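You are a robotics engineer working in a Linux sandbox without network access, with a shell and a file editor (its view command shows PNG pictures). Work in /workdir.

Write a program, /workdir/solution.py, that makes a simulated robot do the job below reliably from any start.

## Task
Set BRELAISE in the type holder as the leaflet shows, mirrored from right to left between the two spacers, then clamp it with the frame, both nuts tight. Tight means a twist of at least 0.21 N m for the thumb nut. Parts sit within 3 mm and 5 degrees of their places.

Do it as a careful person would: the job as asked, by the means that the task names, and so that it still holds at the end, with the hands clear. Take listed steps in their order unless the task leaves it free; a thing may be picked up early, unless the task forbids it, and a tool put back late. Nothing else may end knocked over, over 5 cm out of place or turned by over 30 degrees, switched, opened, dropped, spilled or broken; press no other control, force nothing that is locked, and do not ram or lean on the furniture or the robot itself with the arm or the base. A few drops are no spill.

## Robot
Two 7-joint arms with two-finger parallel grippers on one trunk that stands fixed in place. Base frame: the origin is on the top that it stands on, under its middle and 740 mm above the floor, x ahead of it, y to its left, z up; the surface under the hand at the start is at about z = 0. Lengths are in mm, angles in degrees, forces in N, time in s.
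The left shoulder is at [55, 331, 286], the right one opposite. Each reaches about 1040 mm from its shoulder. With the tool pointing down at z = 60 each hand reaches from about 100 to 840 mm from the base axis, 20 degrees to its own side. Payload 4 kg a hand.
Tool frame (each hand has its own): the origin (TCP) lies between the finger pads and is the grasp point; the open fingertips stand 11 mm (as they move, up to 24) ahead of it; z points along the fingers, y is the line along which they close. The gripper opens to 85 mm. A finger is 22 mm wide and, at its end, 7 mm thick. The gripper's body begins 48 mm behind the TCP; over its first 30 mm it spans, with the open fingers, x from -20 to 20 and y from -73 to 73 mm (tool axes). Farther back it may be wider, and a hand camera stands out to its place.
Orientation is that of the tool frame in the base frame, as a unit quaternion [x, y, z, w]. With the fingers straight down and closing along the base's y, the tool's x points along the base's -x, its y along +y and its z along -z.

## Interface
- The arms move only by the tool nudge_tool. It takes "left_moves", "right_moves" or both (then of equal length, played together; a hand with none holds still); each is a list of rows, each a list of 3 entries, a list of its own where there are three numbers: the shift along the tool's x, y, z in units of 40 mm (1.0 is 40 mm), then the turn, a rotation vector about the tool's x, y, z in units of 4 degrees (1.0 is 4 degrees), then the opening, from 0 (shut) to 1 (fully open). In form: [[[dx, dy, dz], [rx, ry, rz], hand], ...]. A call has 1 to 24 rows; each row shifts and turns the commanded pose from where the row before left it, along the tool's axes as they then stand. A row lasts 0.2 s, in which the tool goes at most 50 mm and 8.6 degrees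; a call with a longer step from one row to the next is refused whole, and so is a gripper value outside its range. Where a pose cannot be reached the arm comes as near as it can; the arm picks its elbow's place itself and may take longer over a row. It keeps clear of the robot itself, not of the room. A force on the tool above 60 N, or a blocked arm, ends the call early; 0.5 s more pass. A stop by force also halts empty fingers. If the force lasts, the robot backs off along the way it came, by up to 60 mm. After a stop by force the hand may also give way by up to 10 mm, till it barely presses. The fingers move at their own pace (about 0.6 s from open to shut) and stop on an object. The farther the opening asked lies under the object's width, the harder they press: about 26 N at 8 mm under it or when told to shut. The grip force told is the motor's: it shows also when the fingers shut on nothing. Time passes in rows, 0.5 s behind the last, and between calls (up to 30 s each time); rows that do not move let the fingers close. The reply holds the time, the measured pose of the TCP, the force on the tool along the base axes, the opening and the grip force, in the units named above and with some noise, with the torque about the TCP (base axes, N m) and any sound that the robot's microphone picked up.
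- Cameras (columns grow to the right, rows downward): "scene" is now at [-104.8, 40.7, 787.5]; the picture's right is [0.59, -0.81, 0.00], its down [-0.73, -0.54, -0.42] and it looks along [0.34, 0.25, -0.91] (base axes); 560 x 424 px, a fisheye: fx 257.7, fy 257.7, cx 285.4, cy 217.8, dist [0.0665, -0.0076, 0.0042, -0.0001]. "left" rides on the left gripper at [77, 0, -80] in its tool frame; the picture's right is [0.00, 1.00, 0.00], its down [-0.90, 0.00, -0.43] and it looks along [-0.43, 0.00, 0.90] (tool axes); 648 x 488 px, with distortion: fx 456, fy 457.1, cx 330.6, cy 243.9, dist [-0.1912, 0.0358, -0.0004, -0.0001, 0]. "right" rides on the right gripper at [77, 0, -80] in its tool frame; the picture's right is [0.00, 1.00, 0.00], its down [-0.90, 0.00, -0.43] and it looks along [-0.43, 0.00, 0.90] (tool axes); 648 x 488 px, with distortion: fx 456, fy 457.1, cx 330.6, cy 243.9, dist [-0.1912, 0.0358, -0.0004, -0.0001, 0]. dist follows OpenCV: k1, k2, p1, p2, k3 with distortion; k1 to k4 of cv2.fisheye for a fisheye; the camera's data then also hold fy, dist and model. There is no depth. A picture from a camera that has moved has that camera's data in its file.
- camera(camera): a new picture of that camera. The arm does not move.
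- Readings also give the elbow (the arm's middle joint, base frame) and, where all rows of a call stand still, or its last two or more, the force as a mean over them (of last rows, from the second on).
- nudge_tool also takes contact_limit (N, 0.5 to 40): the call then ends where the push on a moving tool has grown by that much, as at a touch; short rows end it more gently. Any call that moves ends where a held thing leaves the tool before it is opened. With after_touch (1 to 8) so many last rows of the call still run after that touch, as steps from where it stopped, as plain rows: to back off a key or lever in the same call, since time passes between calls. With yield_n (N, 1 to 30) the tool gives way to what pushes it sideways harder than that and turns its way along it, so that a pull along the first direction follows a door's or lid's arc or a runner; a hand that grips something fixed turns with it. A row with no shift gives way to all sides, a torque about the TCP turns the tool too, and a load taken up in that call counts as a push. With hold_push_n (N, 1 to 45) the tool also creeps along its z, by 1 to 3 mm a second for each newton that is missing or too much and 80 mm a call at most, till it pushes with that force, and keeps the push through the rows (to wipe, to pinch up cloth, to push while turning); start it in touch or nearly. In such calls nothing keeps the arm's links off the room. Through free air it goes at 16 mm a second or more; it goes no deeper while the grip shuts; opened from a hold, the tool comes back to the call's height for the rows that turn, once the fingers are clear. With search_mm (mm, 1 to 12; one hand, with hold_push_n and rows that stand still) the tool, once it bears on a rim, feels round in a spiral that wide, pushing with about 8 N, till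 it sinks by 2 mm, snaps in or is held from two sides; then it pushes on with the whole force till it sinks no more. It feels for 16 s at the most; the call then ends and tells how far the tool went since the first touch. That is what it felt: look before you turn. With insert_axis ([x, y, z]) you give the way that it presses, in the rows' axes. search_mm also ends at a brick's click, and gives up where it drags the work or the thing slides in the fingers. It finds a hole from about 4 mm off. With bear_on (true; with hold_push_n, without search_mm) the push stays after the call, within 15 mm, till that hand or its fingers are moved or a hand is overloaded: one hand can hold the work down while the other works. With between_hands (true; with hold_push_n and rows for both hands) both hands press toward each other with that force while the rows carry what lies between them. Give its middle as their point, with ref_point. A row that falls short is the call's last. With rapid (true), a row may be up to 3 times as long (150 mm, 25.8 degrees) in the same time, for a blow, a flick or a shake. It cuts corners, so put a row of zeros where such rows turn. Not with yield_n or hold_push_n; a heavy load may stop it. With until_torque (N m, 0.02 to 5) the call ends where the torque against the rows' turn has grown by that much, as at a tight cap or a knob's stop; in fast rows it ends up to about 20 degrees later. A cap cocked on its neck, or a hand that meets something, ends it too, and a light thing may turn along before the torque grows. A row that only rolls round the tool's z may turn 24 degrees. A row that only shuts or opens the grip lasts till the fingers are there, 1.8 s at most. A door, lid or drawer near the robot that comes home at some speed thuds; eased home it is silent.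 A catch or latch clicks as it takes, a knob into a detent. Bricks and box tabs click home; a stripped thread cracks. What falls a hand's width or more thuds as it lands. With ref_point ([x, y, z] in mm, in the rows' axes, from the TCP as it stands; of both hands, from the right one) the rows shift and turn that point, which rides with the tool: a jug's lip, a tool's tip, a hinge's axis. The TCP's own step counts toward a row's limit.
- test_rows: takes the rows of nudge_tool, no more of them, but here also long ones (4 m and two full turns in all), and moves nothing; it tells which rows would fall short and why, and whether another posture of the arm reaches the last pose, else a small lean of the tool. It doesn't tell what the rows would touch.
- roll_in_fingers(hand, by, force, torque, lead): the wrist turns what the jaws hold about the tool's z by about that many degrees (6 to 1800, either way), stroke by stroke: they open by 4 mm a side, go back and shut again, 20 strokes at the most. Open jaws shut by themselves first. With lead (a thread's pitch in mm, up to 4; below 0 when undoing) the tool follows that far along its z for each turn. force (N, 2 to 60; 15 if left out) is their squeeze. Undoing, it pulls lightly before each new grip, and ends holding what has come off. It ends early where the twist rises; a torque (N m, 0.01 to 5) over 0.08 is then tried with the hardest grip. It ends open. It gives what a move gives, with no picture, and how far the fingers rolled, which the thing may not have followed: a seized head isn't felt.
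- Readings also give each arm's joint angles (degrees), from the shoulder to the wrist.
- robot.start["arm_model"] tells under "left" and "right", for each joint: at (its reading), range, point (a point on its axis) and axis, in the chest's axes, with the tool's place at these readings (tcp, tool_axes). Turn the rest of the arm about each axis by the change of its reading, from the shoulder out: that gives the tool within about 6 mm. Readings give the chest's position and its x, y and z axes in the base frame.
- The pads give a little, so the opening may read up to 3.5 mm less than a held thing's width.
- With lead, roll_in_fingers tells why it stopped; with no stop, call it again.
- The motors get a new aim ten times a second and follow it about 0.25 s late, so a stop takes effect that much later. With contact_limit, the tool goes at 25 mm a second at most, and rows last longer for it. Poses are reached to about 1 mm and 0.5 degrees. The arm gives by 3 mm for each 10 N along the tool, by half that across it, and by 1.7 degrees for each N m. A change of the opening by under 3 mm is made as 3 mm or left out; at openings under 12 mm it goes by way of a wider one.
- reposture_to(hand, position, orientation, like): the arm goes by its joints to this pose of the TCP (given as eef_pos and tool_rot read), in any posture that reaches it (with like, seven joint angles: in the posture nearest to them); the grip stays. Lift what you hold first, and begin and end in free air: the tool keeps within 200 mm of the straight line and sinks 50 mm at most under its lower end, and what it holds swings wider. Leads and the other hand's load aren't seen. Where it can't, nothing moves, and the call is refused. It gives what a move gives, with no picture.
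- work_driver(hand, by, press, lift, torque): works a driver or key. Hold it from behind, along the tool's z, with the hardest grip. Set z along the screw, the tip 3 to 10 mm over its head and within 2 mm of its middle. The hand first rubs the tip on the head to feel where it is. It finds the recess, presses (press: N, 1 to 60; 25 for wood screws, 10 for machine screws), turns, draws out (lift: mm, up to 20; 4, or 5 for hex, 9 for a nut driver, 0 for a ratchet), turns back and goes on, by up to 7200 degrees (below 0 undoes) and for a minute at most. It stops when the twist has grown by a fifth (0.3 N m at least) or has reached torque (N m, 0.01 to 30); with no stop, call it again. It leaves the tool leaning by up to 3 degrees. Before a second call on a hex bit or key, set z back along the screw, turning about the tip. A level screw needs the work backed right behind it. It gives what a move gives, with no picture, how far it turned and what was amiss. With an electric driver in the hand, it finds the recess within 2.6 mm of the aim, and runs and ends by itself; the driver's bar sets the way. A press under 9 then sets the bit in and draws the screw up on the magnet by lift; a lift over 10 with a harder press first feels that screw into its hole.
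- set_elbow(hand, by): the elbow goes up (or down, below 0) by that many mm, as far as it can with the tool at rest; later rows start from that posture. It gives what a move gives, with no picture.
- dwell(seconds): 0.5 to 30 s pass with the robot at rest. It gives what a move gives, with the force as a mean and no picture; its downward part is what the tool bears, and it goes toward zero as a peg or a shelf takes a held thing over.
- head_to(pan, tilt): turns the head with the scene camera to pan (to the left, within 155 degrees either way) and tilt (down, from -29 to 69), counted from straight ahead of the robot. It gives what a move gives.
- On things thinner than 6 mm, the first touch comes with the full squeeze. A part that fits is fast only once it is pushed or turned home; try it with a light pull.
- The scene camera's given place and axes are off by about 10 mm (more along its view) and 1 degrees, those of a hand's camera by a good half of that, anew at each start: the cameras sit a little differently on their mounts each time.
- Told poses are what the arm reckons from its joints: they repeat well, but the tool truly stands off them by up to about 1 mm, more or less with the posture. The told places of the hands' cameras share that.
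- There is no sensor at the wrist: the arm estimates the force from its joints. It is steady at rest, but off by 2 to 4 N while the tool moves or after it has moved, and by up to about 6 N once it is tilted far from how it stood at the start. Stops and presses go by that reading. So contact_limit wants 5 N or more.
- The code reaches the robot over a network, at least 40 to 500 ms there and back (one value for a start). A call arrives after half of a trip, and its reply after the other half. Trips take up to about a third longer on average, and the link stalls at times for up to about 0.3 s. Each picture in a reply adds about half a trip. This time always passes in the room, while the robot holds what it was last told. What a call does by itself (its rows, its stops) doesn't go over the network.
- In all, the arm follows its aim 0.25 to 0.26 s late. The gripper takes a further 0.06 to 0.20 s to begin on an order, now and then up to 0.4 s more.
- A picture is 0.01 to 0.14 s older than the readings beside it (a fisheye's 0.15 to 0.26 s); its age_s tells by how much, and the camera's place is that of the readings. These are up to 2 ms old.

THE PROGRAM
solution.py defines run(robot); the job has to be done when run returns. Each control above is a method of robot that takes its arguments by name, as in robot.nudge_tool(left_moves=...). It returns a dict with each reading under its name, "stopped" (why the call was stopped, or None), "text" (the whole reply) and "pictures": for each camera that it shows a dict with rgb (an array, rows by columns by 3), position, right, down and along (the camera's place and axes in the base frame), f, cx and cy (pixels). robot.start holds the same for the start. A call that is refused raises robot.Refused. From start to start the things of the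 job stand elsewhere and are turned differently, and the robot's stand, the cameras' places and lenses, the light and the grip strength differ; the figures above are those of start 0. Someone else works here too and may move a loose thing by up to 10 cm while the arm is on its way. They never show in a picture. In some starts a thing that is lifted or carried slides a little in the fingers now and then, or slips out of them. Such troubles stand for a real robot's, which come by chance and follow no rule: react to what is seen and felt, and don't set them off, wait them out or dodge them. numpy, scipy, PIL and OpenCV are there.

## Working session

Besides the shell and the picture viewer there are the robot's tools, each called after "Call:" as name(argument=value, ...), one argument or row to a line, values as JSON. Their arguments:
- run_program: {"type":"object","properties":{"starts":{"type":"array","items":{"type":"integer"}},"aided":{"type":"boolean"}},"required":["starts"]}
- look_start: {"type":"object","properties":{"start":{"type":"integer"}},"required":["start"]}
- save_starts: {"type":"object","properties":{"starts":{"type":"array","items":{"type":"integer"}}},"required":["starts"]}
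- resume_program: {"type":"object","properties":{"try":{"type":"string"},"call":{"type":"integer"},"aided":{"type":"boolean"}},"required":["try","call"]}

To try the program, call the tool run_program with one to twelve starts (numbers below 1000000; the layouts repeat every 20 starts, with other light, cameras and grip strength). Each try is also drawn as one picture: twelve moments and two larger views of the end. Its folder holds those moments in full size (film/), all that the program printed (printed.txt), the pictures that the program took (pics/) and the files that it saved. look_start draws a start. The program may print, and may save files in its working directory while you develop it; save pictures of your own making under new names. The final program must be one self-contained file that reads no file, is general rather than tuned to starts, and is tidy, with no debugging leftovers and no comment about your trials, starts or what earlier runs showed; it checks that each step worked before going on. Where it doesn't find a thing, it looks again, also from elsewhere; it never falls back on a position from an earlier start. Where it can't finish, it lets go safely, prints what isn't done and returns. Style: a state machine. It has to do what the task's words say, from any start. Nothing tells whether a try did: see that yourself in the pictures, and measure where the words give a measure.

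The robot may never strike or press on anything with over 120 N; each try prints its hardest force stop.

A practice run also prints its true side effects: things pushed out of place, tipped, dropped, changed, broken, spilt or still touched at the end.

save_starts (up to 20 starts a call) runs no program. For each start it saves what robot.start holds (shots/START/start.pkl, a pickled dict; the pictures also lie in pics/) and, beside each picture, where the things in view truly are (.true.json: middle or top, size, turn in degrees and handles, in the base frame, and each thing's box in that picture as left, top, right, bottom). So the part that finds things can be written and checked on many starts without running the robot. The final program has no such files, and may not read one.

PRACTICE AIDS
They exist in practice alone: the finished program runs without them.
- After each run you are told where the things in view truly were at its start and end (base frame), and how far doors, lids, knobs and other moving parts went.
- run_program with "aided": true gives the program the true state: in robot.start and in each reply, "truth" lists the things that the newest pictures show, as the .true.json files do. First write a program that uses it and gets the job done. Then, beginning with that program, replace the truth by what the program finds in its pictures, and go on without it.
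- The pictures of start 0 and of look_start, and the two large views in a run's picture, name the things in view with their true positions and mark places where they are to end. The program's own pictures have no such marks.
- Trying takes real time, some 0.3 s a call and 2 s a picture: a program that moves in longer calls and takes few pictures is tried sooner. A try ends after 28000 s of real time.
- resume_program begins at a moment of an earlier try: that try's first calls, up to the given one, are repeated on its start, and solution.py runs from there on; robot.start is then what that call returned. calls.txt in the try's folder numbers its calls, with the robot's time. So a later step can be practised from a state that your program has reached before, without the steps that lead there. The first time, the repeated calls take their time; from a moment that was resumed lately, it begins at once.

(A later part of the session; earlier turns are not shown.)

```bash
cd /workdir/dev; cat p0_head.py p4_things.py; cat ld.py
```

```text
"""Set BRELAISE in the foil type holder, clamp it with the frame and tighten both thumb nuts."""

import re
from collections import Counter
from dataclasses import dataclass, replace
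from enum import Enum, auto
from functools import cached_property, lru_cache
from itertools import product
from operator import itemgetter

import cv2
import numpy as np
from numpy.linalg import inv, norm
from scipy.spatial.distance import cdist
from scipy.spatial.transform import Rotation

# ---------------------------------------------------------------------------------------------
# The things of the job. Each has its origin under its middle, x to the right and z up; y points
# to the top of a letter and along the holder's handle.
# ---------------------------------------------------------------------------------------------

WORD = "BRELAISE"
FOOT, HEAD = 30.0, 24.0                     # lengths of a block below and above its shoulders
SHOULDER, FACE, RELIEF = 9.0, 20.0, 23.0    # heights on a block
STROKE = 3.2
END_LEAN = 105                              # a block that lies on its end is turned by this
CHANNEL_LENGTH, CHANNEL_WIDTH, CHANNEL_FLOOR, HOLDER_TOP = 167.6, 31.0, 16.2, 25.4
STUD_PLACE, STUD_TOP = 106.0, 44.0
HANDLE_PLACE, HANDLE_HEIGHT = 85.5, 20.0
FRAME_THICKNESS, NUT_HEIGHT, NUT_RADIUS = 6.0, 15.0, 14.0
COLLAR_HEIGHT, COLLAR_RADIUS = 5.0, 8.0
TRAY_FLOOR, FRAME_REST = 4.0, 16.0


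def arc(x, y, wide, high, first, last):
    angle = np.radians(np.linspace(first, last, 13))
    return list(zip(x + wide * np.cos(angle), y + high * np.sin(angle)))


def bowl(stem, top, bottom, wide):
    return [(stem, top), *arc(0, (top + bottom) / 2, wide, (top - bottom) / 2, 90, -90), (stem, bottom)]


# The width of each block, and the middle lines of its letter as it prints.
GLYPHS = {
    "A": (21, [[(-7.5, -8), (0, 8), (7.5, -8)], [(-4.5, -3.2), (4.5, -3.2)]]),
    "B": (18, [[(-6, -8), (-6, 8)], bowl(-6, 8, 0.3, 5.1), bowl(-6, 0.3, -8, 6)]),
    "E": (17, [[(5.5, 8), (-5.5, 8), (-5.5, -8), (5.5, -8)], [(-5.5, 0.3), (3.3, 0.3)]]),
    "I": (12, [[(0, 8), (0, -8)], [(-3, 8), (3, 8)], [(-3, -8), (3, -8)]]),
    "L": (16, [[(-5, 8), (-5, -8), (5, -8)]]),
    "P": (18, [[(-6, -8), (-6, 8)], bowl(-6, 8, -1, 5.2)]),
    "R": (19, [[(-6.5, -8), (-6.5, 8)], bowl(-6.5, 8, -0.3, 5.6), [(0, -0.3), (6.5, -8)]]),
    "S": (18, [arc(0, 4, 5.76, 4, 25, 270), arc(0, -4, 5.76, 4, 90, -155)]),
    "T": (20, [[(0, 8), (0, -8)], [(-6.8, 8), (6.8, 8)]]),
}


@dataclass(frozen=True, eq=False)
class Shape:
    name: str
    boxes: list         # poses and sizes of the boxes that make it up
    edges: np.ndarray
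    period: int = 360   # it looks the same when turned by this about its z
    width: float = 0.0

    @cached_property
    def solid(self):
        return Boxes(self.boxes)

    @cached_property
    def corners(self):
        return corners_of(self.boxes)

    @cached_property
    def middle(self):
        return (self.corners.min(0) + self.corners.max(0)) / 2

    def lying(self, rotation):
        """Its pose when it lies turned like this, with its middle above the origin."""
        turned = rotation @ shift(*-self.middle)
        return shift(z=-apply(turned, self.corners)[:, 2].min()) @ turned


def slab(length, width, bottom, top, x=0.0, y=0.0):
    return shift(x, y, (bottom + top) / 2), (length, width, top - bottom)


def walls(length, width, inner_length, inner_width, bottom, top):
    """Four boxes round an opening."""
    end, side = (length - inner_length) / 2, (width - inner_width) / 2
    return ([slab(end, width, bottom, top, x=k * (length - end) / 2) for k in (-1, 1)]
            + [slab(length, side, bottom, top, y=k * (width - side) / 2) for k in (-1, 1)])


@lru_cache(None)
def glyph_image(letter):
    """The mirrored letter as seen from above: 10 pixels a millimetre, rows along y, 401 a side."""
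    x, y = np.meshgrid(*[np.arange(-200, 201) / 10] * 2)
    near = (np.abs(x) < 11) & (np.abs(y) < 11)
    points = np.c_[-x[near], y[near]]
    away = np.min([to_segment(points, np.array(a), np.array(b))
                   for line in GLYPHS[letter][1] for a, b in zip(line, line[1:])], 0)
    image = np.zeros(x.shape, np.float32)
    image[near] = away < STROKE / 2
    return image


def glyph_edges(letter):
    edges = []
    for contour in cv2.findContours(glyph_image(letter).astype(np.uint8), cv2.RETR_LIST, cv2.CHAIN_APPROX_NONE)[0]:
        points = 0.99 * (contour[:, 0] / 10 - 20)
        along = np.roll(points, -5, 0) - np.roll(points, 5, 0)
        rows = np.c_[points, np.full(len(points), RELIEF - 0.15), along / norm(along, axis=1)[:, None], 0 * along[:, 0]]
        edges.append(rows[::16])
    return np.vstack(edges)


def block_shape(name, width, period=360):
    """A block's edges are bevelled, so they show a little inside its boxes."""
    half = [(FOOT / 2, 0.5), (FOOT / 2, SHOULDER - 0.2), (HEAD / 2, SHOULDER + 0.3), (HEAD / 2, FACE)]
    profile, side = half + [(-y, z) for y, z in reversed(half)], width / 2 - 0.1
    edges = [edge((-side, y, z), (side, y, z), 2) for y, z in profile]
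    edges += [edge((x, *a), (x, *b), 2) for x in (-side, side)
              for a, b in zip(profile, profile[1:] + profile[:1]) if abs(a[0] - b[0]) + abs(a[1] - b[1]) > 4]
    boxes = [slab(width, FOOT, 0, SHOULDER), slab(width, HEAD, 0, FACE)]
    if name != "spacer":
        boxes.append(slab(width - 3, 19, 0, RELIEF))
    if name in GLYPHS:
        edges.append(glyph_edges(name))
    return Shape(name, boxes, np.vstack(edges), period, width)


def tray_shape(name, length, width, height):
    boxes = [slab(length, width, 0, TRAY_FLOOR)] + walls(length, width, length - 7, width - 7, 0, height)
    edges = [outline(length, width, z, 7, 14) for z in (1, height - 0.3)]
    return Shape(name, boxes, np.vstack(edges), 180)


def holder_shape():
    boxes = [slab(250, 78, 0, 8), slab(244, 46, 0, CHANNEL_FLOOR), slab(8, 32, 16, 24, y=38), slab(22, 68, 9, 31, y=HANDLE_PLACE)]
    boxes += walls(244, 46, CHANNEL_LENGTH, CHANNEL_WIDTH, 0, HOLDER_TOP)
    boxes += [slab(6, 6, 0, STUD_TOP, x=x) for x in (-STUD_PLACE, STUD_PLACE)]
    edges = [outline(251, 77.3, 7.7, 7, 5), outline(243.6, 46, HOLDER_TOP, 4, 3), outline(244, 46, 8, 12, 5),
             outline(CHANNEL_LENGTH, CHANNEL_WIDTH, HOLDER_TOP, 2.5)]
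    edges += [edge((x, 62, HANDLE_HEIGHT), (x, 104, HANDLE_HEIGHT), 4) for x in (-11.2, 11.2)]
    edges += [ring(x, STUD_TOP, 2, 10) for x in (-STUD_PLACE, STUD_PLACE)]
    return Shape("holder", boxes, np.vstack(edges))


def frame_shape():
    edges = [outline(244, 50, FRAME_THICKNESS, 4), outline(169, 26.3, FRAME_THICKNESS, 3), outline(244, 50, 0, 6)]
    edges += [ring(x, FRAME_THICKNESS, 3.75, 10) for x in (-STUD_PLACE, STUD_PLACE)]
    return Shape("frame", walls(244, 50, 169, 26.3, 0, FRAME_THICKNESS), np.vstack(edges), 180)


def nut_shape():
    """A knurled disc on a narrower collar."""
    slats = [slab(1.96 * radius, 0.39 * radius, bottom, NUT_HEIGHT)
             for radius, bottom in ((NUT_RADIUS, COLLAR_HEIGHT), (COLLAR_RADIUS, 0))]
    edges = [ring(0, NUT_HEIGHT, NUT_RADIUS, 48), ring(0, COLLAR_HEIGHT, NUT_RADIUS, 48), ring(0, 0, COLLAR_RADIUS, 24)]
    edges += [ring(0, z, 3.15, 12) for z in (0, NUT_HEIGHT)]
    boxes = [(turn(Z, 22.5 * k) @ middle, size) for middle, size in slats for k in range(8)]
    return Shape("nut", boxes, np.vstack(edges), 1)


def leaflet_shape():
    board = shift(y=-96, z=3) @ turn(X, 61) @ shift(y=148.5)
    boxes = [(board @ shift(z=-40), (420, 297, 80)), slab(420, 100, 0, 200, y=50)]
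    return Shape("leaflet", boxes, placed(board, outline(420, 297, 0, 12, 6)))


LETTERS = {name: block_shape(name, width, 180 if name in "IS" else 360) for name, (width, _) in GLYPHS.items()}
SPACER = block_shape("spacer", 14, 180)
UNREAD = [block_shape("block", width, 180) for width in (12.5, 17, 20.5)]
HOLDER, FRAME, NUT, LEAFLET = holder_shape(), frame_shape(), nut_shape(), leaflet_shape()
FRAME_ENDS = replace(FRAME, edges=FRAME.edges[np.abs(FRAME.edges[:, 3]) < 0.7])
TYPE_TRAY, CLAMP_TRAY = tray_shape("type tray", 200, 190, 11), tray_shape("clamp tray", 270, 150, 16)
CLOTH_TRAY = Shape("cloth tray", [slab(190, 210, 0, 40), slab(150, 170, 0, 50)],
                   np.vstack([outline(189.5, 209.5, 39.8, 7, 20), outline(184, 204, 39.8, 7, 20)]), 180)
ROW = [SPACER, *(LETTERS[name] for name in WORD), SPACER]
STEPS = [*ROW, FRAME, NUT, NUT]


@dataclass(eq=False)
class Thing:
    shape: Shape
    pose: np.ndarray
    doubt: float = 0.0      # how far it may stand from that pose
    guessed: bool = False   # what it is and how it lies rest on a single view

    def boxes(self, grow=0.0):
        return [(self.pose @ middle, np.add(size, 2 * grow)) for middle, size in self.shape.boxes]

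    def corners(self):
        return apply(self.pose, self.shape.corners)

    def middle(self):
        return apply(self.pose, [self.shape.middle])[0]

    def upright(self):
        return self.pose[2, 2] > 0.99


def name_of(shape):
    return f"letter {shape.name}" if shape.name in LETTERS else shape.name


def place_of(step):
    """The pose on the holder of the part for this step: the row from right to left, the frame, the nuts."""
    if step < len(ROW):
        right = CHANNEL_LENGTH / 2 - sum(shape.width for shape in ROW[:step])
        return Thing(ROW[step], shift(right - ROW[step].width / 2, 0, CHANNEL_FLOOR))
    if step == len(ROW):
        return Thing(FRAME, shift(z=HOLDER_TOP))
    side = 1 if step == len(ROW) + 1 else -1
    return Thing(NUT, shift(side * STUD_PLACE, 0, HOLDER_TOP + FRAME_THICKNESS))


"""offline loader for dbg pickles"""
import sys, glob, pickle, os
import numpy as np, cv2
_src=''.join(open('/workdir/dev/'+f).read()+'\n' for f in os.environ.get('PARTS','p0_head.py p1_geom.py p2_arm.py p3_cam.py p4_things.py p5_see.py p6_bench.py p7_plan.py').split())
exec(compile(_src,'parts','exec'))
np.set_printoptions(suppress=True,linewidth=200,precision=2)
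def rundir(s):
    for pre in ('008','009','010'):
        d='/workdir/runs/%s_start%d'%(pre,s)
        if os.path.isdir(d): return d
def loadp(f):
    p=pickle.load(open(f,'rb')); p['rgb']=cv2.imdecode(p['rgb'],1); p['file']=f; p['cam']=f[:-4].split('_')[-1]; return p
def pics(d):
    if isinstance(d,int): d=rundir(d)
    return [loadp(f) for f in sorted(glob.glob(d+'/p[0-9]*.pkl'))]
def truth(ps,s=None):
    out=[]
    L=[t for p in ps for t in (p.get('truth') or [])]
    if s is not None: L+=[t for f in glob.glob('/workdir/shots/%d/pics/*.true.json'%s) for t in _tj(f)]
    for t in L:
        if not any(o['name']==t['name'] and norm(np.array(o['centre'])-t['centre'])<6 for o in out): out.append(t)
    return out
def _tj(f):
    import json
    j=json.load(open(f)); return j if isinstance(j,list) else j.get('things',[])
def mkview(p,ps=None):
    if p['cam']=='scene': return View(p,told_pose(p))
    h=p['cam']; told,mount,cal=(ps[-1] if ps else p)['extra'][h]
    c=HandCamera.__new__(HandCamera); c.told,c.mount,c.calibrated=told,mount,cal
    first=[q for q in (ps or [p]) if q['cam']==h][:2]; c.white=table_colour(first[0]['rgb'][60:300,160:480].reshape(-1,3))
    if not cal and ps:
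        c.calibrate([(q,q['reading'][h+'_gripper_width']) for q in first]); ps[-1]['extra'][h]=(told,c.mount,c.calibrated)
    r=p['reading']; T=pose(Rotation.from_quat(r[h+'_tool_rot']).as_matrix(),r[h+'_eef_pos'])
    return c.view(p,T,r[h+'_gripper_width'])
def save(f,im): cv2.imwrite(f,np.ascontiguousarray(im[...,::-1]) if im.ndim==3 else im)
def tile(ims,cols):
    h=max(i.shape[0] for i in ims); w=max(i.shape[1] for i in ims); rows=-(-len(ims)//cols)
    o=np.zeros((rows*h,cols*w,3),np.uint8)
    for k,i in enumerate(ims):
        if i.ndim==2: i=np.dstack([i]*3)
        o[k//cols*h:k//cols*h+i.shape[0],k%cols*w:k%cols*w+i.shape[1]]=i
    return o

def draw(v,things,im=None,col=(0,255,0),k=1):
    im=cv2.resize(v.rgb,None,fx=k,fy=k,interpolation=cv2.INTER_CUBIC) if im is None else im
    for t in things:
        for x,y in (v.project(apply(t.pose,seen_edges(v,t.shape,t.pose)[:,:3]))+.5)*k-.5: cv2.circle(im,(int(round(x)),int(round(y))),0 if k<2 else 1,col,-1)
    return im

class FakeLink:
    def __init__(s,reading): s.reading=reading
_ST={}
def arms_at(p,s):
    if s not in _ST: _ST[s]=pickle.load(open('/workdir/shots/%d/start.pkl'%(s%20),'rb'))
    link=FakeLink(_ST[s]); A={h:Arm(link,h) for h in ('left','right')}; A['left'].other=A['right']; A['right'].other=A['left']; link.reading=p['reading']
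    for a in A.values(): a.aim=a.pose()
    return A

def shape_of(n,w):
    for s in [*LETTERS.values(),SPACER,*UNREAD,HOLDER,FRAME,NUT,LEAFLET,TYPE_TRAY,CLAMP_TRAY,CLOTH_TRAY]:
        if s.name==n and (w is None or s.width==w): return s
def th(t): return Thing(shape_of(t[0],t[1]),*t[2:])
def state(f,s=None):
    """(picture, view, bench, held, arms) as they were just before picture f was taken in"""
    p=loadp(f) if isinstance(f,str) else f; e=p['extra']; h=p['cam']; s=int(p['file'].split('_start')[1].split('/')[0].split('_')[0]) if s is None else s
    A=arms_at(p,s)
    for n,a in A.items(): a.camera.told,a.camera.mount,a.camera.calibrated,a.camera.white=e['cams'][n]
    a=A[h]; v=a.camera.view(p,a.pose(),a.width()); v.hide_capsules(a.body()+a.other.capsules())
    B=e['bench']; b=Bench(B['table'],[th(t) for t in B['large']]); b.large={t.shape:t for t in map(th,B['large'])}; b.rough={shape_of(k,None):m for k,m in B['rough'].items()}
    b.loose=[th(t) for t in B['loose']]; b.mounted=[th(t) for t in B['mounted']]; b.row_proved=B.get('proved',len(b.mounted)>=10)
    return p,v,b,e['held'] and th(e['held']),A
def pk(run,n): return min(glob.glob('/workdir/runs/%s/p[0-9]*.pkl'%run),key=lambda f:abs(int(f.split('/p')[-1][:4])-n-.1))
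def show(run,ns,out='/tmp/a.png',k=1,cols=2,crop=None,over=True):
    ims=[]
    if os.path.exists(out): os.remove(out)
    for n in ns:
        p,v,b,held,A=state(pk(run,n)); im=draw(v,[],k=k)
        if over:
            im=draw(v,b.large.values(),im,(255,0,255),k); im=draw(v,b.loose+b.on_holder(),im,k=k)
            if held: im=draw(v,[Thing(held.shape,v.tool@held.pose)],im,(255,0,0),k)
        if crop: im=im[crop[1]*k:crop[3]*k,crop[0]*k:crop[2]*k].copy()
        cv2.putText(im,str(n),(3,14),0,.5,(255,255,0),1); ims.append(im)
    save(out,tile(ims,cols))

def true_things(p):
    out=[]
    for t in p.get('truth') or []:
        out.append(t)
    return out
class _U(pickle.Unpickler):
    def persistent_load(s,k):
        if k[0]=='shape': return shape_of(k[1],k[2])
        if k[0]=='cls': return globals().get(k[1]) or type(k[1],(),{})
        if k[0]=='link': return s.link
        return None
def job(run,n,name=None):
    """the job's snapshot nearest to call n"""
    fs=glob.glob('/workdir/runs/%s/s*_%s.st'%(run,name or '*')); f=min(fs,key=lambda f:abs(int(f.split('/')[-1][1:5])-n))
    u=_U(open(f,'rb')); u.link=FakeLink(loadp(pk(run,int(f.split('/')[-1][1:5])))['reading']); return u.load()
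def desc(t): return '%s%g[%.0f %.0f %.0f]t%.0f y%.0f%s'%(t.shape.name,t.shape.width,*t.middle(),np.degrees(np.arccos(np.clip(t.pose[2,2],-1,1))),yaw_of(t.pose),'?'*t.guessed)
def tru(run,n,word=''):
    p=loadp(pk(run,n)); return [(q['name'][:9],q['centre'],q.get('tilt')) for q in p['truth'] if word in q['name'] and (word or q.get('tilt',0)>3)]
```

```bash
cd /workdir/dev; cat p5_see.py
```

```text
# ---------------------------------------------------------------------------------------------
# Finding things in pictures
# ---------------------------------------------------------------------------------------------

LEVEL = np.eye(3)[:2]
FAR_SIGHT = 450
ARM_ERROR = 0.3     # how far the true places of two views may stand off the told ones
first_of = itemgetter(0)


def seen_edges(view, shape, where, others=None):
    """Those of a shape's edge points that neither it nor other things hide from the camera."""
    edges = shape.edges[~shape.solid.hides(shape.edges[:, :3], apply(inv(where), [view.eye])[0])]
    if others is not None:
        edges = edges[~others.hides(apply(where, edges[:, :3]), view.eye)]
    return edges


def edge_scores(view, shape, poses, offsets, axes, step, others):
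    """For each pose and each offset along the axes, how plainly the picture shows the shape's edges there."""
    worth = view.worth(round(1.2 * step * view.scale(apply(poses[0], [shape.middle])[0])) / 2)
    rows, columns = view.hidden.shape
    scores = np.zeros((len(poses), len(offsets)))
    for k, where in enumerate(poses):
        edges = placed(where, seen_edges(view, shape, where, others))
        if len(edges) < 10:
            continue
        pixels, ahead, *moved = view.project(edges[:, :3] + np.stack(np.broadcast_arrays(0, edges[:, 3:], *axes)))
        side = np.rint(np.arctan2(*(ahead - pixels).T * [[1], [-1]]) * 8 / np.pi).astype(int) % 8
        column, row = np.rint(pixels + np.tensordot(offsets, moved - pixels, 1)).astype(int).transpose(2, 0, 1)
        scores[k] = worth[side, np.clip(row, 0, rows - 1) * columns + np.clip(column, 0, columns - 1)].mean(1)
    return scores


def search(views, shape, poses, radius, step, axes=LEVEL, others=None):
    """Score and pose of the best match with the edges in one or more views, of poses shifted along the axes."""
    ticks = np.arange(-(radius // step), radius // step + 1) * step
    offsets = np.array([offset for offset in product(ticks, repeat=len(axes)) if norm(offset) <= radius])
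    scores = np.mean([edge_scores(view, shape, poses, offsets, axes, step, others) for view in np.atleast_1d(views)], 0)
    best, offset = np.unravel_index(scores.argmax(), scores.shape)
    return scores.max(), shift(*offsets[offset] @ axes) @ poses[best]


def turned(thing, angles, axis=Z, axes=np.eye(4)):
    """The poses of a thing turned about its middle."""
    pivot = pose(axes[:3, :3], thing.middle())
    return pivot @ turn(axis, angles) @ inv(pivot) @ thing.pose


def refine(views, thing, reach, prior, others=None, axes=np.eye(4)):
    """The thing with its edges fitted to one or more views, and the fit. `reach` is in millimetres."""
    views = np.atleast_1d(views)
    pivot = pose(axes[:3, :3], thing.middle())
    start = inv(pivot) @ thing.pose
    edges = [seen_edges(view, thing.shape, thing.pose, others) for view in views]
    if sum(map(len, edges)) < 10:
        return thing, Fit(np.zeros(6), 0.0, 0, np.array(prior))

    def model(values):
        errors = np.r_[0, 0, 0, values[6:]].reshape(-1, 3)
        return [(view, placed(shift(*error) @ pivot @ twist(values) @ start, seen))
                for view, seen, error in zip(views, edges, errors)]

    first = max(2.0, reach * views[0].scale(thing.middle()))
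    fit = fit_edges(model, [*prior] + [ARM_ERROR] * 3 * (len(views) - 1),
                    np.geomspace(first, 1.5, 3 + (first > 5)).tolist() + [1.5])
    return replace(thing, pose=pivot @ twist(fit.values) @ start), fit


def silhouette(view, thing):
    """The thing with only those of its edges that bound it in the picture."""
    points = apply(thing.pose, thing.shape.edges[:, :3])
    outer = view.at(cv2.erode(view.cover(points), np.ones((5, 5), np.uint8)), view.project(points)) == 0
    return Thing(replace(thing.shape, edges=thing.shape.edges[outer]), thing.pose)


def on_level(shift_by, turn_by, rise=0.1, tilt=0.1):
    """Prior for a thing that stands level."""
    return [shift_by, shift_by, rise, tilt, tilt, turn_by]


def blobs(mask, least):
    """The pixels (column, row) of each patch of a mask, the largest first."""
    count, labels, stats, _ = cv2.connectedComponentsWithStats(mask.astype(np.uint8))
    order = 1 + np.argsort(-stats[1:, cv2.CC_STAT_AREA])
    return [np.argwhere(labels == k)[:, ::-1] for k in order if stats[k, cv2.CC_STAT_AREA] >= least]


def morph(mask, kind, size):
    spot = cv2.getStructuringElement(cv2.MORPH_ELLIPSE, (int(size) | 1,) * 2)
    return cv2.morphologyEx(mask.astype(np.uint8), kind, spot) > 0


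def filled(mask):
    """A mask with the holes and notches of its large patches filled in."""
    whole = np.zeros(mask.shape, np.uint8)
    for patch in blobs(mask, 300):
        cv2.fillConvexPoly(whole, cv2.convexHull(np.int32(patch)), 1)
    return whole


def rectangle(points):
    """Level pose (x along the longer side), length and width of the least rectangle round points."""
    (x, y), (length, width), yaw = cv2.minAreaRect(np.float32(points[:, :2]))
    return flat(x, y, 0, yaw + 90 * (width > length)), max(length, width), min(length, width)


PATCH = 14
PATCH_CELLS = np.array([cell for cell in product(range(-PATCH, PATCH + 1), repeat=2) if norm(cell) <= PATCH])


def glyph_template(letter, points, blur):
    """Weights that correlate a picture's values at points of the letter's plane, and their mask."""
    width = GLYPHS[letter][0]
    mask = (np.abs(points[..., 0]) < width / 2 - 0.6) & (np.abs(points[..., 1]) < HEAD / 2 - 1.4)
    ink = sample(cv2.GaussianBlur(glyph_image(letter), (0, 0), 10 * blur), 10 * points + 200) * mask
    weights = (ink - ink.sum(-1, keepdims=True) / mask.sum(-1, keepdims=True)) * mask
    return np.float32(weights / norm(weights, axis=-1, keepdims=True)), np.float32(mask)


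def correlate(values, weights, mask):
    spread = (values ** 2) @ mask.T - (values @ mask.T) ** 2 / mask.sum(-1)
    return values @ weights.T / np.sqrt(np.maximum(spread, 0) + 0.06 ** 2 * mask.sum(-1))


@lru_cache(None)
def glyph_bank():
    """Every letter at every turn, as templates on a patch of 1 mm cells."""
    kinds, weights, masks = [], [], []
    for name, shape in LETTERS.items():
        yaws = np.arange(0, shape.period, 10)
        template = glyph_template(name, apply(turn(Z, -yaws), np.c_[PATCH_CELLS, 0 * PATCH_CELLS[:, 0]])[..., :2], 0.7)
        kinds += [(name, yaw) for yaw in yaws]
        weights.append(template[0])
        masks.append(template[1])
    return kinds, np.vstack(weights), np.vstack(masks)


def legibility(view, thing):
    """How well the picture shows this block's letter at this pose, up to 1."""
    points = np.array(list(product(np.arange(-11, 11.1, 0.5), repeat=2)))
    where = apply(thing.pose, np.c_[points, np.full(len(points), RELIEF)])
    pixels = view.project(where)
    weights, mask = glyph_template(thing.shape.name, points, 0.9 / view.scale(thing.middle()))
    if view.shows(pixels)[mask > 0].mean() < 0.93:
        return 0.0
    return float(correlate(sample(view.balanced[..., 1], pixels)[None], weights[None], mask[None])[0, 0])


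def glyph_matches(view, plane, cells):
    """Likely letters centred on cells (mm) of a plane: for each place, the best few with their poses."""
    low, high = cells.min(0) - PATCH, cells.max(0) + PATCH
    x, y = np.meshgrid(np.arange(low[0], high[0] + 1), np.arange(low[1], high[1] + 1), indexing="ij")
    pixels = view.project(apply(plane, np.c_[x.ravel(), y.ravel(), np.zeros(x.size)]))
    smooth = cv2.GaussianBlur(view.balanced[..., 1], (0, 0), 0.3 * view.scale(plane[:3, 3]))
    image = sample(smooth, pixels).reshape(x.shape)
    around = cells[:, None] - low + PATCH_CELLS
    kinds, weights, masks = glyph_bank()
    score = correlate(image[around[..., 0], around[..., 1]], weights, masks)
    places = []
    while score.max() > 0.62:
        away = norm(cells - cells[score.max(1).argmax()], axis=1)
        near, options = np.where((away < 8)[:, None], score, 0), {}
        for kind in np.argsort(-near.max(0))[:30]:
            name, yaw = kinds[kind]
            if near[:, kind].max() > near.max() - 0.2 and name not in options:
                options[name] = Thing(LETTERS[name], plane @ flat(*cells[near[:, kind].argmax()], -RELIEF, yaw))
        places.append(list(options.values()))
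        score[away < 12] = 0
    return places


def read_letters(view, floor_at):
    """The upright letter blocks in view."""
    found, height = [], RELIEF + TRAY_FLOOR / 2
    size = 9 * view.focal[0] / view.eye[2]
    for pixels in blobs(morph(morph(view.colours["brass"], cv2.MORPH_OPEN, 3), cv2.MORPH_DILATE, size), 4 * size ** 2):
        ground = view.ground(pixels, height)
        ground = ground[norm(ground - view.eye, axis=1) < FAR_SIGHT]
        if len(ground) < 100:
            continue
        plane = shift(*ground.mean(0))
        cells = np.unique(np.rint(ground - plane[:3, 3])[:, :2].astype(int), axis=0)
        for options in glyph_matches(view, plane, cells):
            fitted = []
            for thing in options:
                top = apply(thing.pose, [(0, 0, RELIEF)])[0]
                thing.pose = shift(*view.ground(view.project(top), floor_at(top) + RELIEF)[0] - top) @ thing.pose
                fitted.append(refine(view, thing, 1.2, on_level(2, 8))[0])
            thing = max(fitted, key=lambda option: legibility(view, option))
            around = view.project(apply(thing.pose, ring(0, RELIEF, 15, 24)[:, :3]))
            if legibility(view, thing) > 0.82 and view.shows(around).all():
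                found.append(thing)
    return found


def fit_region(view, shape, colour, height, near, radius):
    """Pose of a level rectangular thing that covers most of a colour and least of the bare table."""
    size = np.ptp(shape.corners, axis=0)[:2]
    cell = 2.5
    ticks = np.arange(-1, 1, cell / (radius + norm(size) / 2)) * (radius + norm(size) / 2)
    grid = np.stack([*np.meshgrid(ticks, ticks), np.full((len(ticks),) * 2, height)], -1)
    bare = view.colours["mat"] | view.colours["blue" if colour != "blue" else "table"]
    worth = view.colours[colour] - 1.0 * bare - 0.3 * view.colours["table"] - 0.01 * (view.hidden == 0)
    image = np.float32(view.at(worth, view.project(grid + [*near[:2], 0])))
    beyond = norm(grid[..., :2], axis=-1) > radius
    best = (0.0, None)
    for yaw in range(0, 180, 2):
        spin = cv2.getRotationMatrix2D((len(ticks) / 2,) * 2, yaw, 1)
        score = cv2.blur(cv2.warpAffine(image, spin, image.shape), tuple(np.rint(size / cell).astype(int)))
        row, column = np.unravel_index(np.where(beyond, -1, score).argmax(), score.shape)
        if score[row, column] > best[0]:
            best = (score[row, column], Thing(shape, flat(*near[:2], 0, yaw) @ shift(ticks[column], ticks[row])))
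    return best


def find_holder(view, mask):
    """Score and pose of the holder, found by its orange handle within a mask."""
    best = (0.0, None)
    least = 250 * (view.focal[0] / view.eye[2]) ** 2
    for patch in blobs(morph(view.colours["orange"] & mask, cv2.MORPH_CLOSE, 5), least)[:14]:
        handle, length, _ = rectangle(view.ground(patch, HANDLE_HEIGHT))
        for side in (-90, 90) if abs(length - 67) < 3 + 4 / view.scale(handle[:3, 3]) else ():
            poses = handle @ turn(Z, side + np.arange(-15, 15.1, 0.75)) @ shift(y=-HANDLE_PLACE)
            score, where = search(view, HOLDER, poses, 3.5, 1.1)
            best = max(best, (score, Thing(HOLDER, where)), key=first_of)
    return best


def find_leaflet(view):
    printed = (cv2.blur(np.minimum(view.steps.max(0) * 2, 1), (25, 25)) > 0.5)
    paper = printed & (cv2.blur(view.balanced[..., 0], (25, 25)) > 0.75)
    best = (0.1, None)
    for x, y in product(range(400, 720, 70), range(-700, 701, 70)):
        if view.at(paper, view.project([x - 25, y, 130])):
            poses = [flat(x, y, 0, yaw) for yaw in range(-126, -53, 6)]
            rough = Thing(LEAFLET, search(view, LEAFLET, poses, 52, 10)[1])
            score, where = search(view, LEAFLET, turned(rough, range(-4, 5, 2)), 12, 4)
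            best = max(best, (score, Thing(LEAFLET, where)), key=first_of)
    if best[1]:
        where = refine(view, best[1], 8, on_level(15, 3, 8, 0.7))[0].pose
        return Thing(LEAFLET, flat(*where[:2, 3], 0, yaw_of(where)))
    return None


def read_scene(view):
    """The table's outline and the large things on it, roughly, from the head's picture."""
    near = view.project(list(product(range(-40, 620, 12), range(-420, 421, 12), [0])))
    view.white = np.float32(table_colour(sample(view.rgb, near[view.shows(near)])))
    leaflet = find_leaflet(view)
    if leaflet:
        view.hide(apply(leaflet.pose, LEAFLET.edges[:, :3]), 2)
    bare = [view.ground(patch, 0)[:, :2]
            for patch in blobs(morph(view.colours["table"] | view.colours["mat"], cv2.MORPH_OPEN, 7), 150)]
    bare = np.vstack([patch for patch in bare if (np.abs(patch - [250, 0]) < [300, 520]).all(1).any()])
    table = cv2.convexHull(np.float32(bare[(np.abs(bare - [300, 0]) < [480, 950]).all(1)]))[:, 0]
    on_table = view.cover(np.c_[table, 0 * table[:, 0]], 4) > 0

    def places(colour, height, least):
        mask = morph(morph(view.colours[colour] & on_table, cv2.MORPH_OPEN, 3), cv2.MORPH_CLOSE, 9)
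        return [view.ground(patch, height).mean(0) for patch in blobs(mask, least)]

    found = [leaflet, find_holder(view, on_table)[1]]
    found += [fit_region(view, CLOTH_TRAY, "pink", 30, place, 110)[1] for place in places("pink", 30, 40)[:1]]
    trays, frames = places("blue", 8, 400)[:2], places("red", 22, 50)[:1]
    for place in trays:
        shape = CLAMP_TRAY if any(norm(place - frame) < 130 for frame in frames) else TYPE_TRAY
        found.append(fit_region(view, shape, "blue", 8, place, 70)[1])
    return table, [thing for thing in found if thing]


BLOCK_RESTS = [np.eye(4), turn(Y, 90), turn(X, END_LEAN), turn(X, 180)]
RIM_LEAN = turn(X, 21)  # a block with one end on a rim
NUT_RESTS = [np.eye(4), turn(Y, 90), turn(Y, 180)]


def leanings(shape):
    """Turns that, together with a turn about the vertical, bring a part near any attitude."""
    if shape is NUT:
        return turn(Y, range(15, 166, 15))
    return [turn(Y, tilt) @ turn(Z, side) for tilt in range(18, 180, 18)
            for side in np.linspace(0, 180, int(10 * np.sin(np.radians(tilt))), endpoint=False)]


def odd_patches(view, known):
    """The pixels of patches, about a block in size, that stand out from what lies round them."""
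    scale = view.focal[0] / view.eye[2]
    small = cv2.resize(np.uint8(np.clip(150 * view.balanced ** 0.7, 0, 255)), None, fx=0.25, fy=0.25,
                       interpolation=cv2.INTER_AREA)
    around = cv2.resize(cv2.medianBlur(small, int(19 * scale) | 1), view.hidden.shape[::-1])
    odd = np.abs(150 * view.balanced ** 0.7 - around).max(2) > 16
    odd &= ~view.colours["blue"] & ~view.colours["mat"] & (view.hidden == 0) & (known == 0)
    odd = morph(morph(odd, cv2.MORPH_CLOSE, 3), cv2.MORPH_OPEN, 6 * scale)
    return blobs(odd, 110 * scale ** 2)


def part_like(view, patch):
    """Whether a patch lies wholly in the picture and has the size and colour of a small part."""
    size = np.ptp(view.ground(patch, 14), axis=0).max()
    cut_off = view.at(cv2.dilate(view.hidden, np.ones((7, 7), np.uint8)), patch).any()
    return 18 < size < 60 and not cut_off and view.at(view.colours["pink"] | view.colours["red"], patch).mean() < 0.3


def colour_share(views, thing, colour):
    """The share of a thing's outline that has this colour."""
    covers = [view.cover(thing.corners()) * (view.hidden == 0) for view in views]
    return sum((cover * view.colours[colour]).sum() for view, cover in zip(views, covers)) / (1 + np.sum(covers))


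def right_colour(views, thing):
    if thing.shape is NUT:
        return colour_share(views, thing, "black") > 0.4
    return (colour_share(views, thing, "brass") > 0.2) != (thing.shape is SPACER)


def likely_parts(views, shapes, places, spread, others, leaning=False):
    """Parts that the views may show near these places of a floor, each with its fit, the plainest first."""
    rough = []
    for shape, place in product(shapes, places):
        rests = NUT_RESTS if shape is NUT else BLOCK_RESTS + [RIM_LEAN] * (len(views) > 1)
        for rest in leanings(shape) if leaning else rests:
            yaws = range(0, 360 if abs(rest[2, 2]) < 0.99 else shape.period, 15 if leaning else 12)
            poses = shift(*place) @ shift(z=6 * leaning) @ turn(Z, yaws) @ shape.lying(rest)
            score, where = search(views, shape, poses, spread, 2.0 + leaning, np.eye(3)[:2 + leaning], others)
            rough.append((score, Thing(shape, where)))
    fitted = []
    for _, thing in sorted(rough, key=first_of)[-4 * len(views):]:
        if leaning:
            prior = [3, 3, 3, 10, 10, 10]
            thing = refine(views, thing, 3.5, prior, others)[0]
        else:
            prior = on_level(2, 8, 0.1 + 0.9 * (len(views) > 1)) if thing.upright() else on_level(2, 8, 0.8, 4)
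        thing, fit = refine(views, thing, 2, prior, others)
        points = apply(thing.pose, thing.shape.edges[:, :3])
        if right_colour(views, thing) and np.minimum(others.distance(points), points[:, 2]).min() > -3:
            usual = thing.shape is SPACER and thing.upright()
            fitted.append((plainness(views, thing, others) + 0.03 * usual - 0.06 * leaning, thing, fit))
    return sorted(fitted, key=first_of, reverse=True)


def guess(view, patch, floor_at, others):
    """The nut, spacer or unread block that a patch of one view seems to show, or None."""
    if view.at(view.colours["pink"] | view.colours["red"], patch).mean() > 0.3:
        return None
    ground = view.ground(patch, 14)
    middle = ground.mean(0)
    shapes = UNREAD if view.at(view.colours["brass"], patch).mean() > 0.3 else [SPACER, NUT]
    spread = np.clip(np.ptp(ground, axis=0).max() / 2 - 6, 9, 24)
    for score, thing, fit in likely_parts([view], shapes, [(*middle[:2], floor_at(middle))], spread, others):
        cover = view.cover(thing.corners(), 1)
        fills = view.at(cover, patch).sum() / cover.sum()
        if (score > 0.22 and fit.matched > 0.55 and fills > 0.38 and clear_of_borders(view, thing)
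                and enclosed(view, thing, others)):
            return replace(thing, guessed=True)
    return None


def identify(views, shapes, places, spread, others):
    """The part that several views agree on near one of these places, or None."""
    options = likely_parts(views, shapes, places, spread, others)
    score, thing, _ = options[0] if options else (0, Thing(shapes[len(shapes) // 3], shift(*places[0])), None)
    if score < 0.3 and (score > 0.14 or thing.shape in UNREAD):
        place = min(places, key=lambda place: norm(place - thing.middle() + [0, 0, 12]))
        options += likely_parts(views, [thing.shape], [place], spread, others, leaning=True)
    options = [(score, thing) for score, thing, fit in options if score > 0.21 and fit.matched > 0.48 and fit.shown > 60]
    thing = max(options, key=first_of, default=(0, None))[1]
    for floor in {place[2] for place in places} if thing and thing.upright() else ():
        if abs(floor - thing.pose[2, 3]) < 3:
            thing.pose = flat(*thing.middle()[:2], floor, yaw_of(thing.pose))
    return thing


def centred(in_hand, planned):
    """A part's pose in the tool frame once the jaws have squared it up."""
    x, _, z, _, pitch, _ = untwist(in_hand @ inv(planned))
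    return shift(x, 0, z) @ turn(Y, pitch) @ planned


def slide_frame(view, frame, reach):
    """The frame, shifted along its length to where the picture shows its ends, its window and its holes."""
    poses = [frame.pose @ shift(x) for x in np.arange(-reach, reach, 0.7)]
    return Thing(FRAME, search(view.only(view.colours["red"]), FRAME_ENDS, poses, 0, 0.7)[1])


def see_held(view, held):
    """The held part with its pose in the tool frame fitted to the picture, or None if it doesn't show.

    The frame may slide and turn in the fingers. Of a small part only the way down can be told.
    """
    expected = Thing(held.shape, view.tool @ held.pose)
    if held.shape is FRAME:
        poses = turned(expected, range(-30, 31, 3), Y, view.tool)
        slid = search(view, FRAME, poses, 9, 0.6, view.tool[:3, [X, Z]].T)[1]
        priors = [1, 0.3, 0.3, 0.4, 0.3, 0.4], [2, 0.3, 2, 0.4, 3, 0.4]
    else:
        slid = search(view, held.shape, [shift(z=-2.5) @ expected.pose], 4, 0.4, np.eye(3)[2:])[1]
        priors = [[0.1, 0.3, 0.1, 0.4, 0.1, 0.4]] * 2
    (kept, close), (moved, free) = (refine(view, Thing(held.shape, where), 1.0, prior, axes=view.tool)
                                    for where, prior in zip((expected.pose, slid), priors))
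    seen, fit = (moved, free) if free.matched > close.matched + 0.1 else (kept, close)
    if held.shape is FRAME:
        seen, fit = refine(view, slide_frame(view, seen, 14), 1.0, priors[0], axes=view.tool)
    return Thing(held.shape, inv(view.tool) @ seen.pose) if fit.matched > 0.45 else None


def clear_of_borders(view, thing):
    return not (view.cover(thing.corners(), 2) & view.hidden).any()


def enclosed(view, thing, others):
    """Whether the picture shows edges on every side of a thing."""
    edges = placed(thing.pose, seen_edges(view, silhouette(view, thing).shape, thing.pose, others))
    pixels, _, step = find_edges(view, edges, 1.5)
    sector = (np.arctan2(*(pixels - view.project(thing.middle())).T) * 3 / np.pi % 6).astype(int)
    return len(edges) > 10 and all((step[sector == k] > 4).mean() > 0.3 for k in range(6) if (sector == k).sum() > 2)


def plainness(views, thing, others=None):
    return search(views, thing.shape, [thing.pose], 0, 0.1, others=others)[0]


def in_view(view, thing, others=None):
    """The share of a thing's near side that the picture shows."""
    whole = seen_edges(view, thing.shape, thing.pose)
    points = apply(thing.pose, seen_edges(view, thing.shape, thing.pose, others)[:, :3])
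    return view.shows(view.project(points)).sum() / max(len(whole), 1)
```

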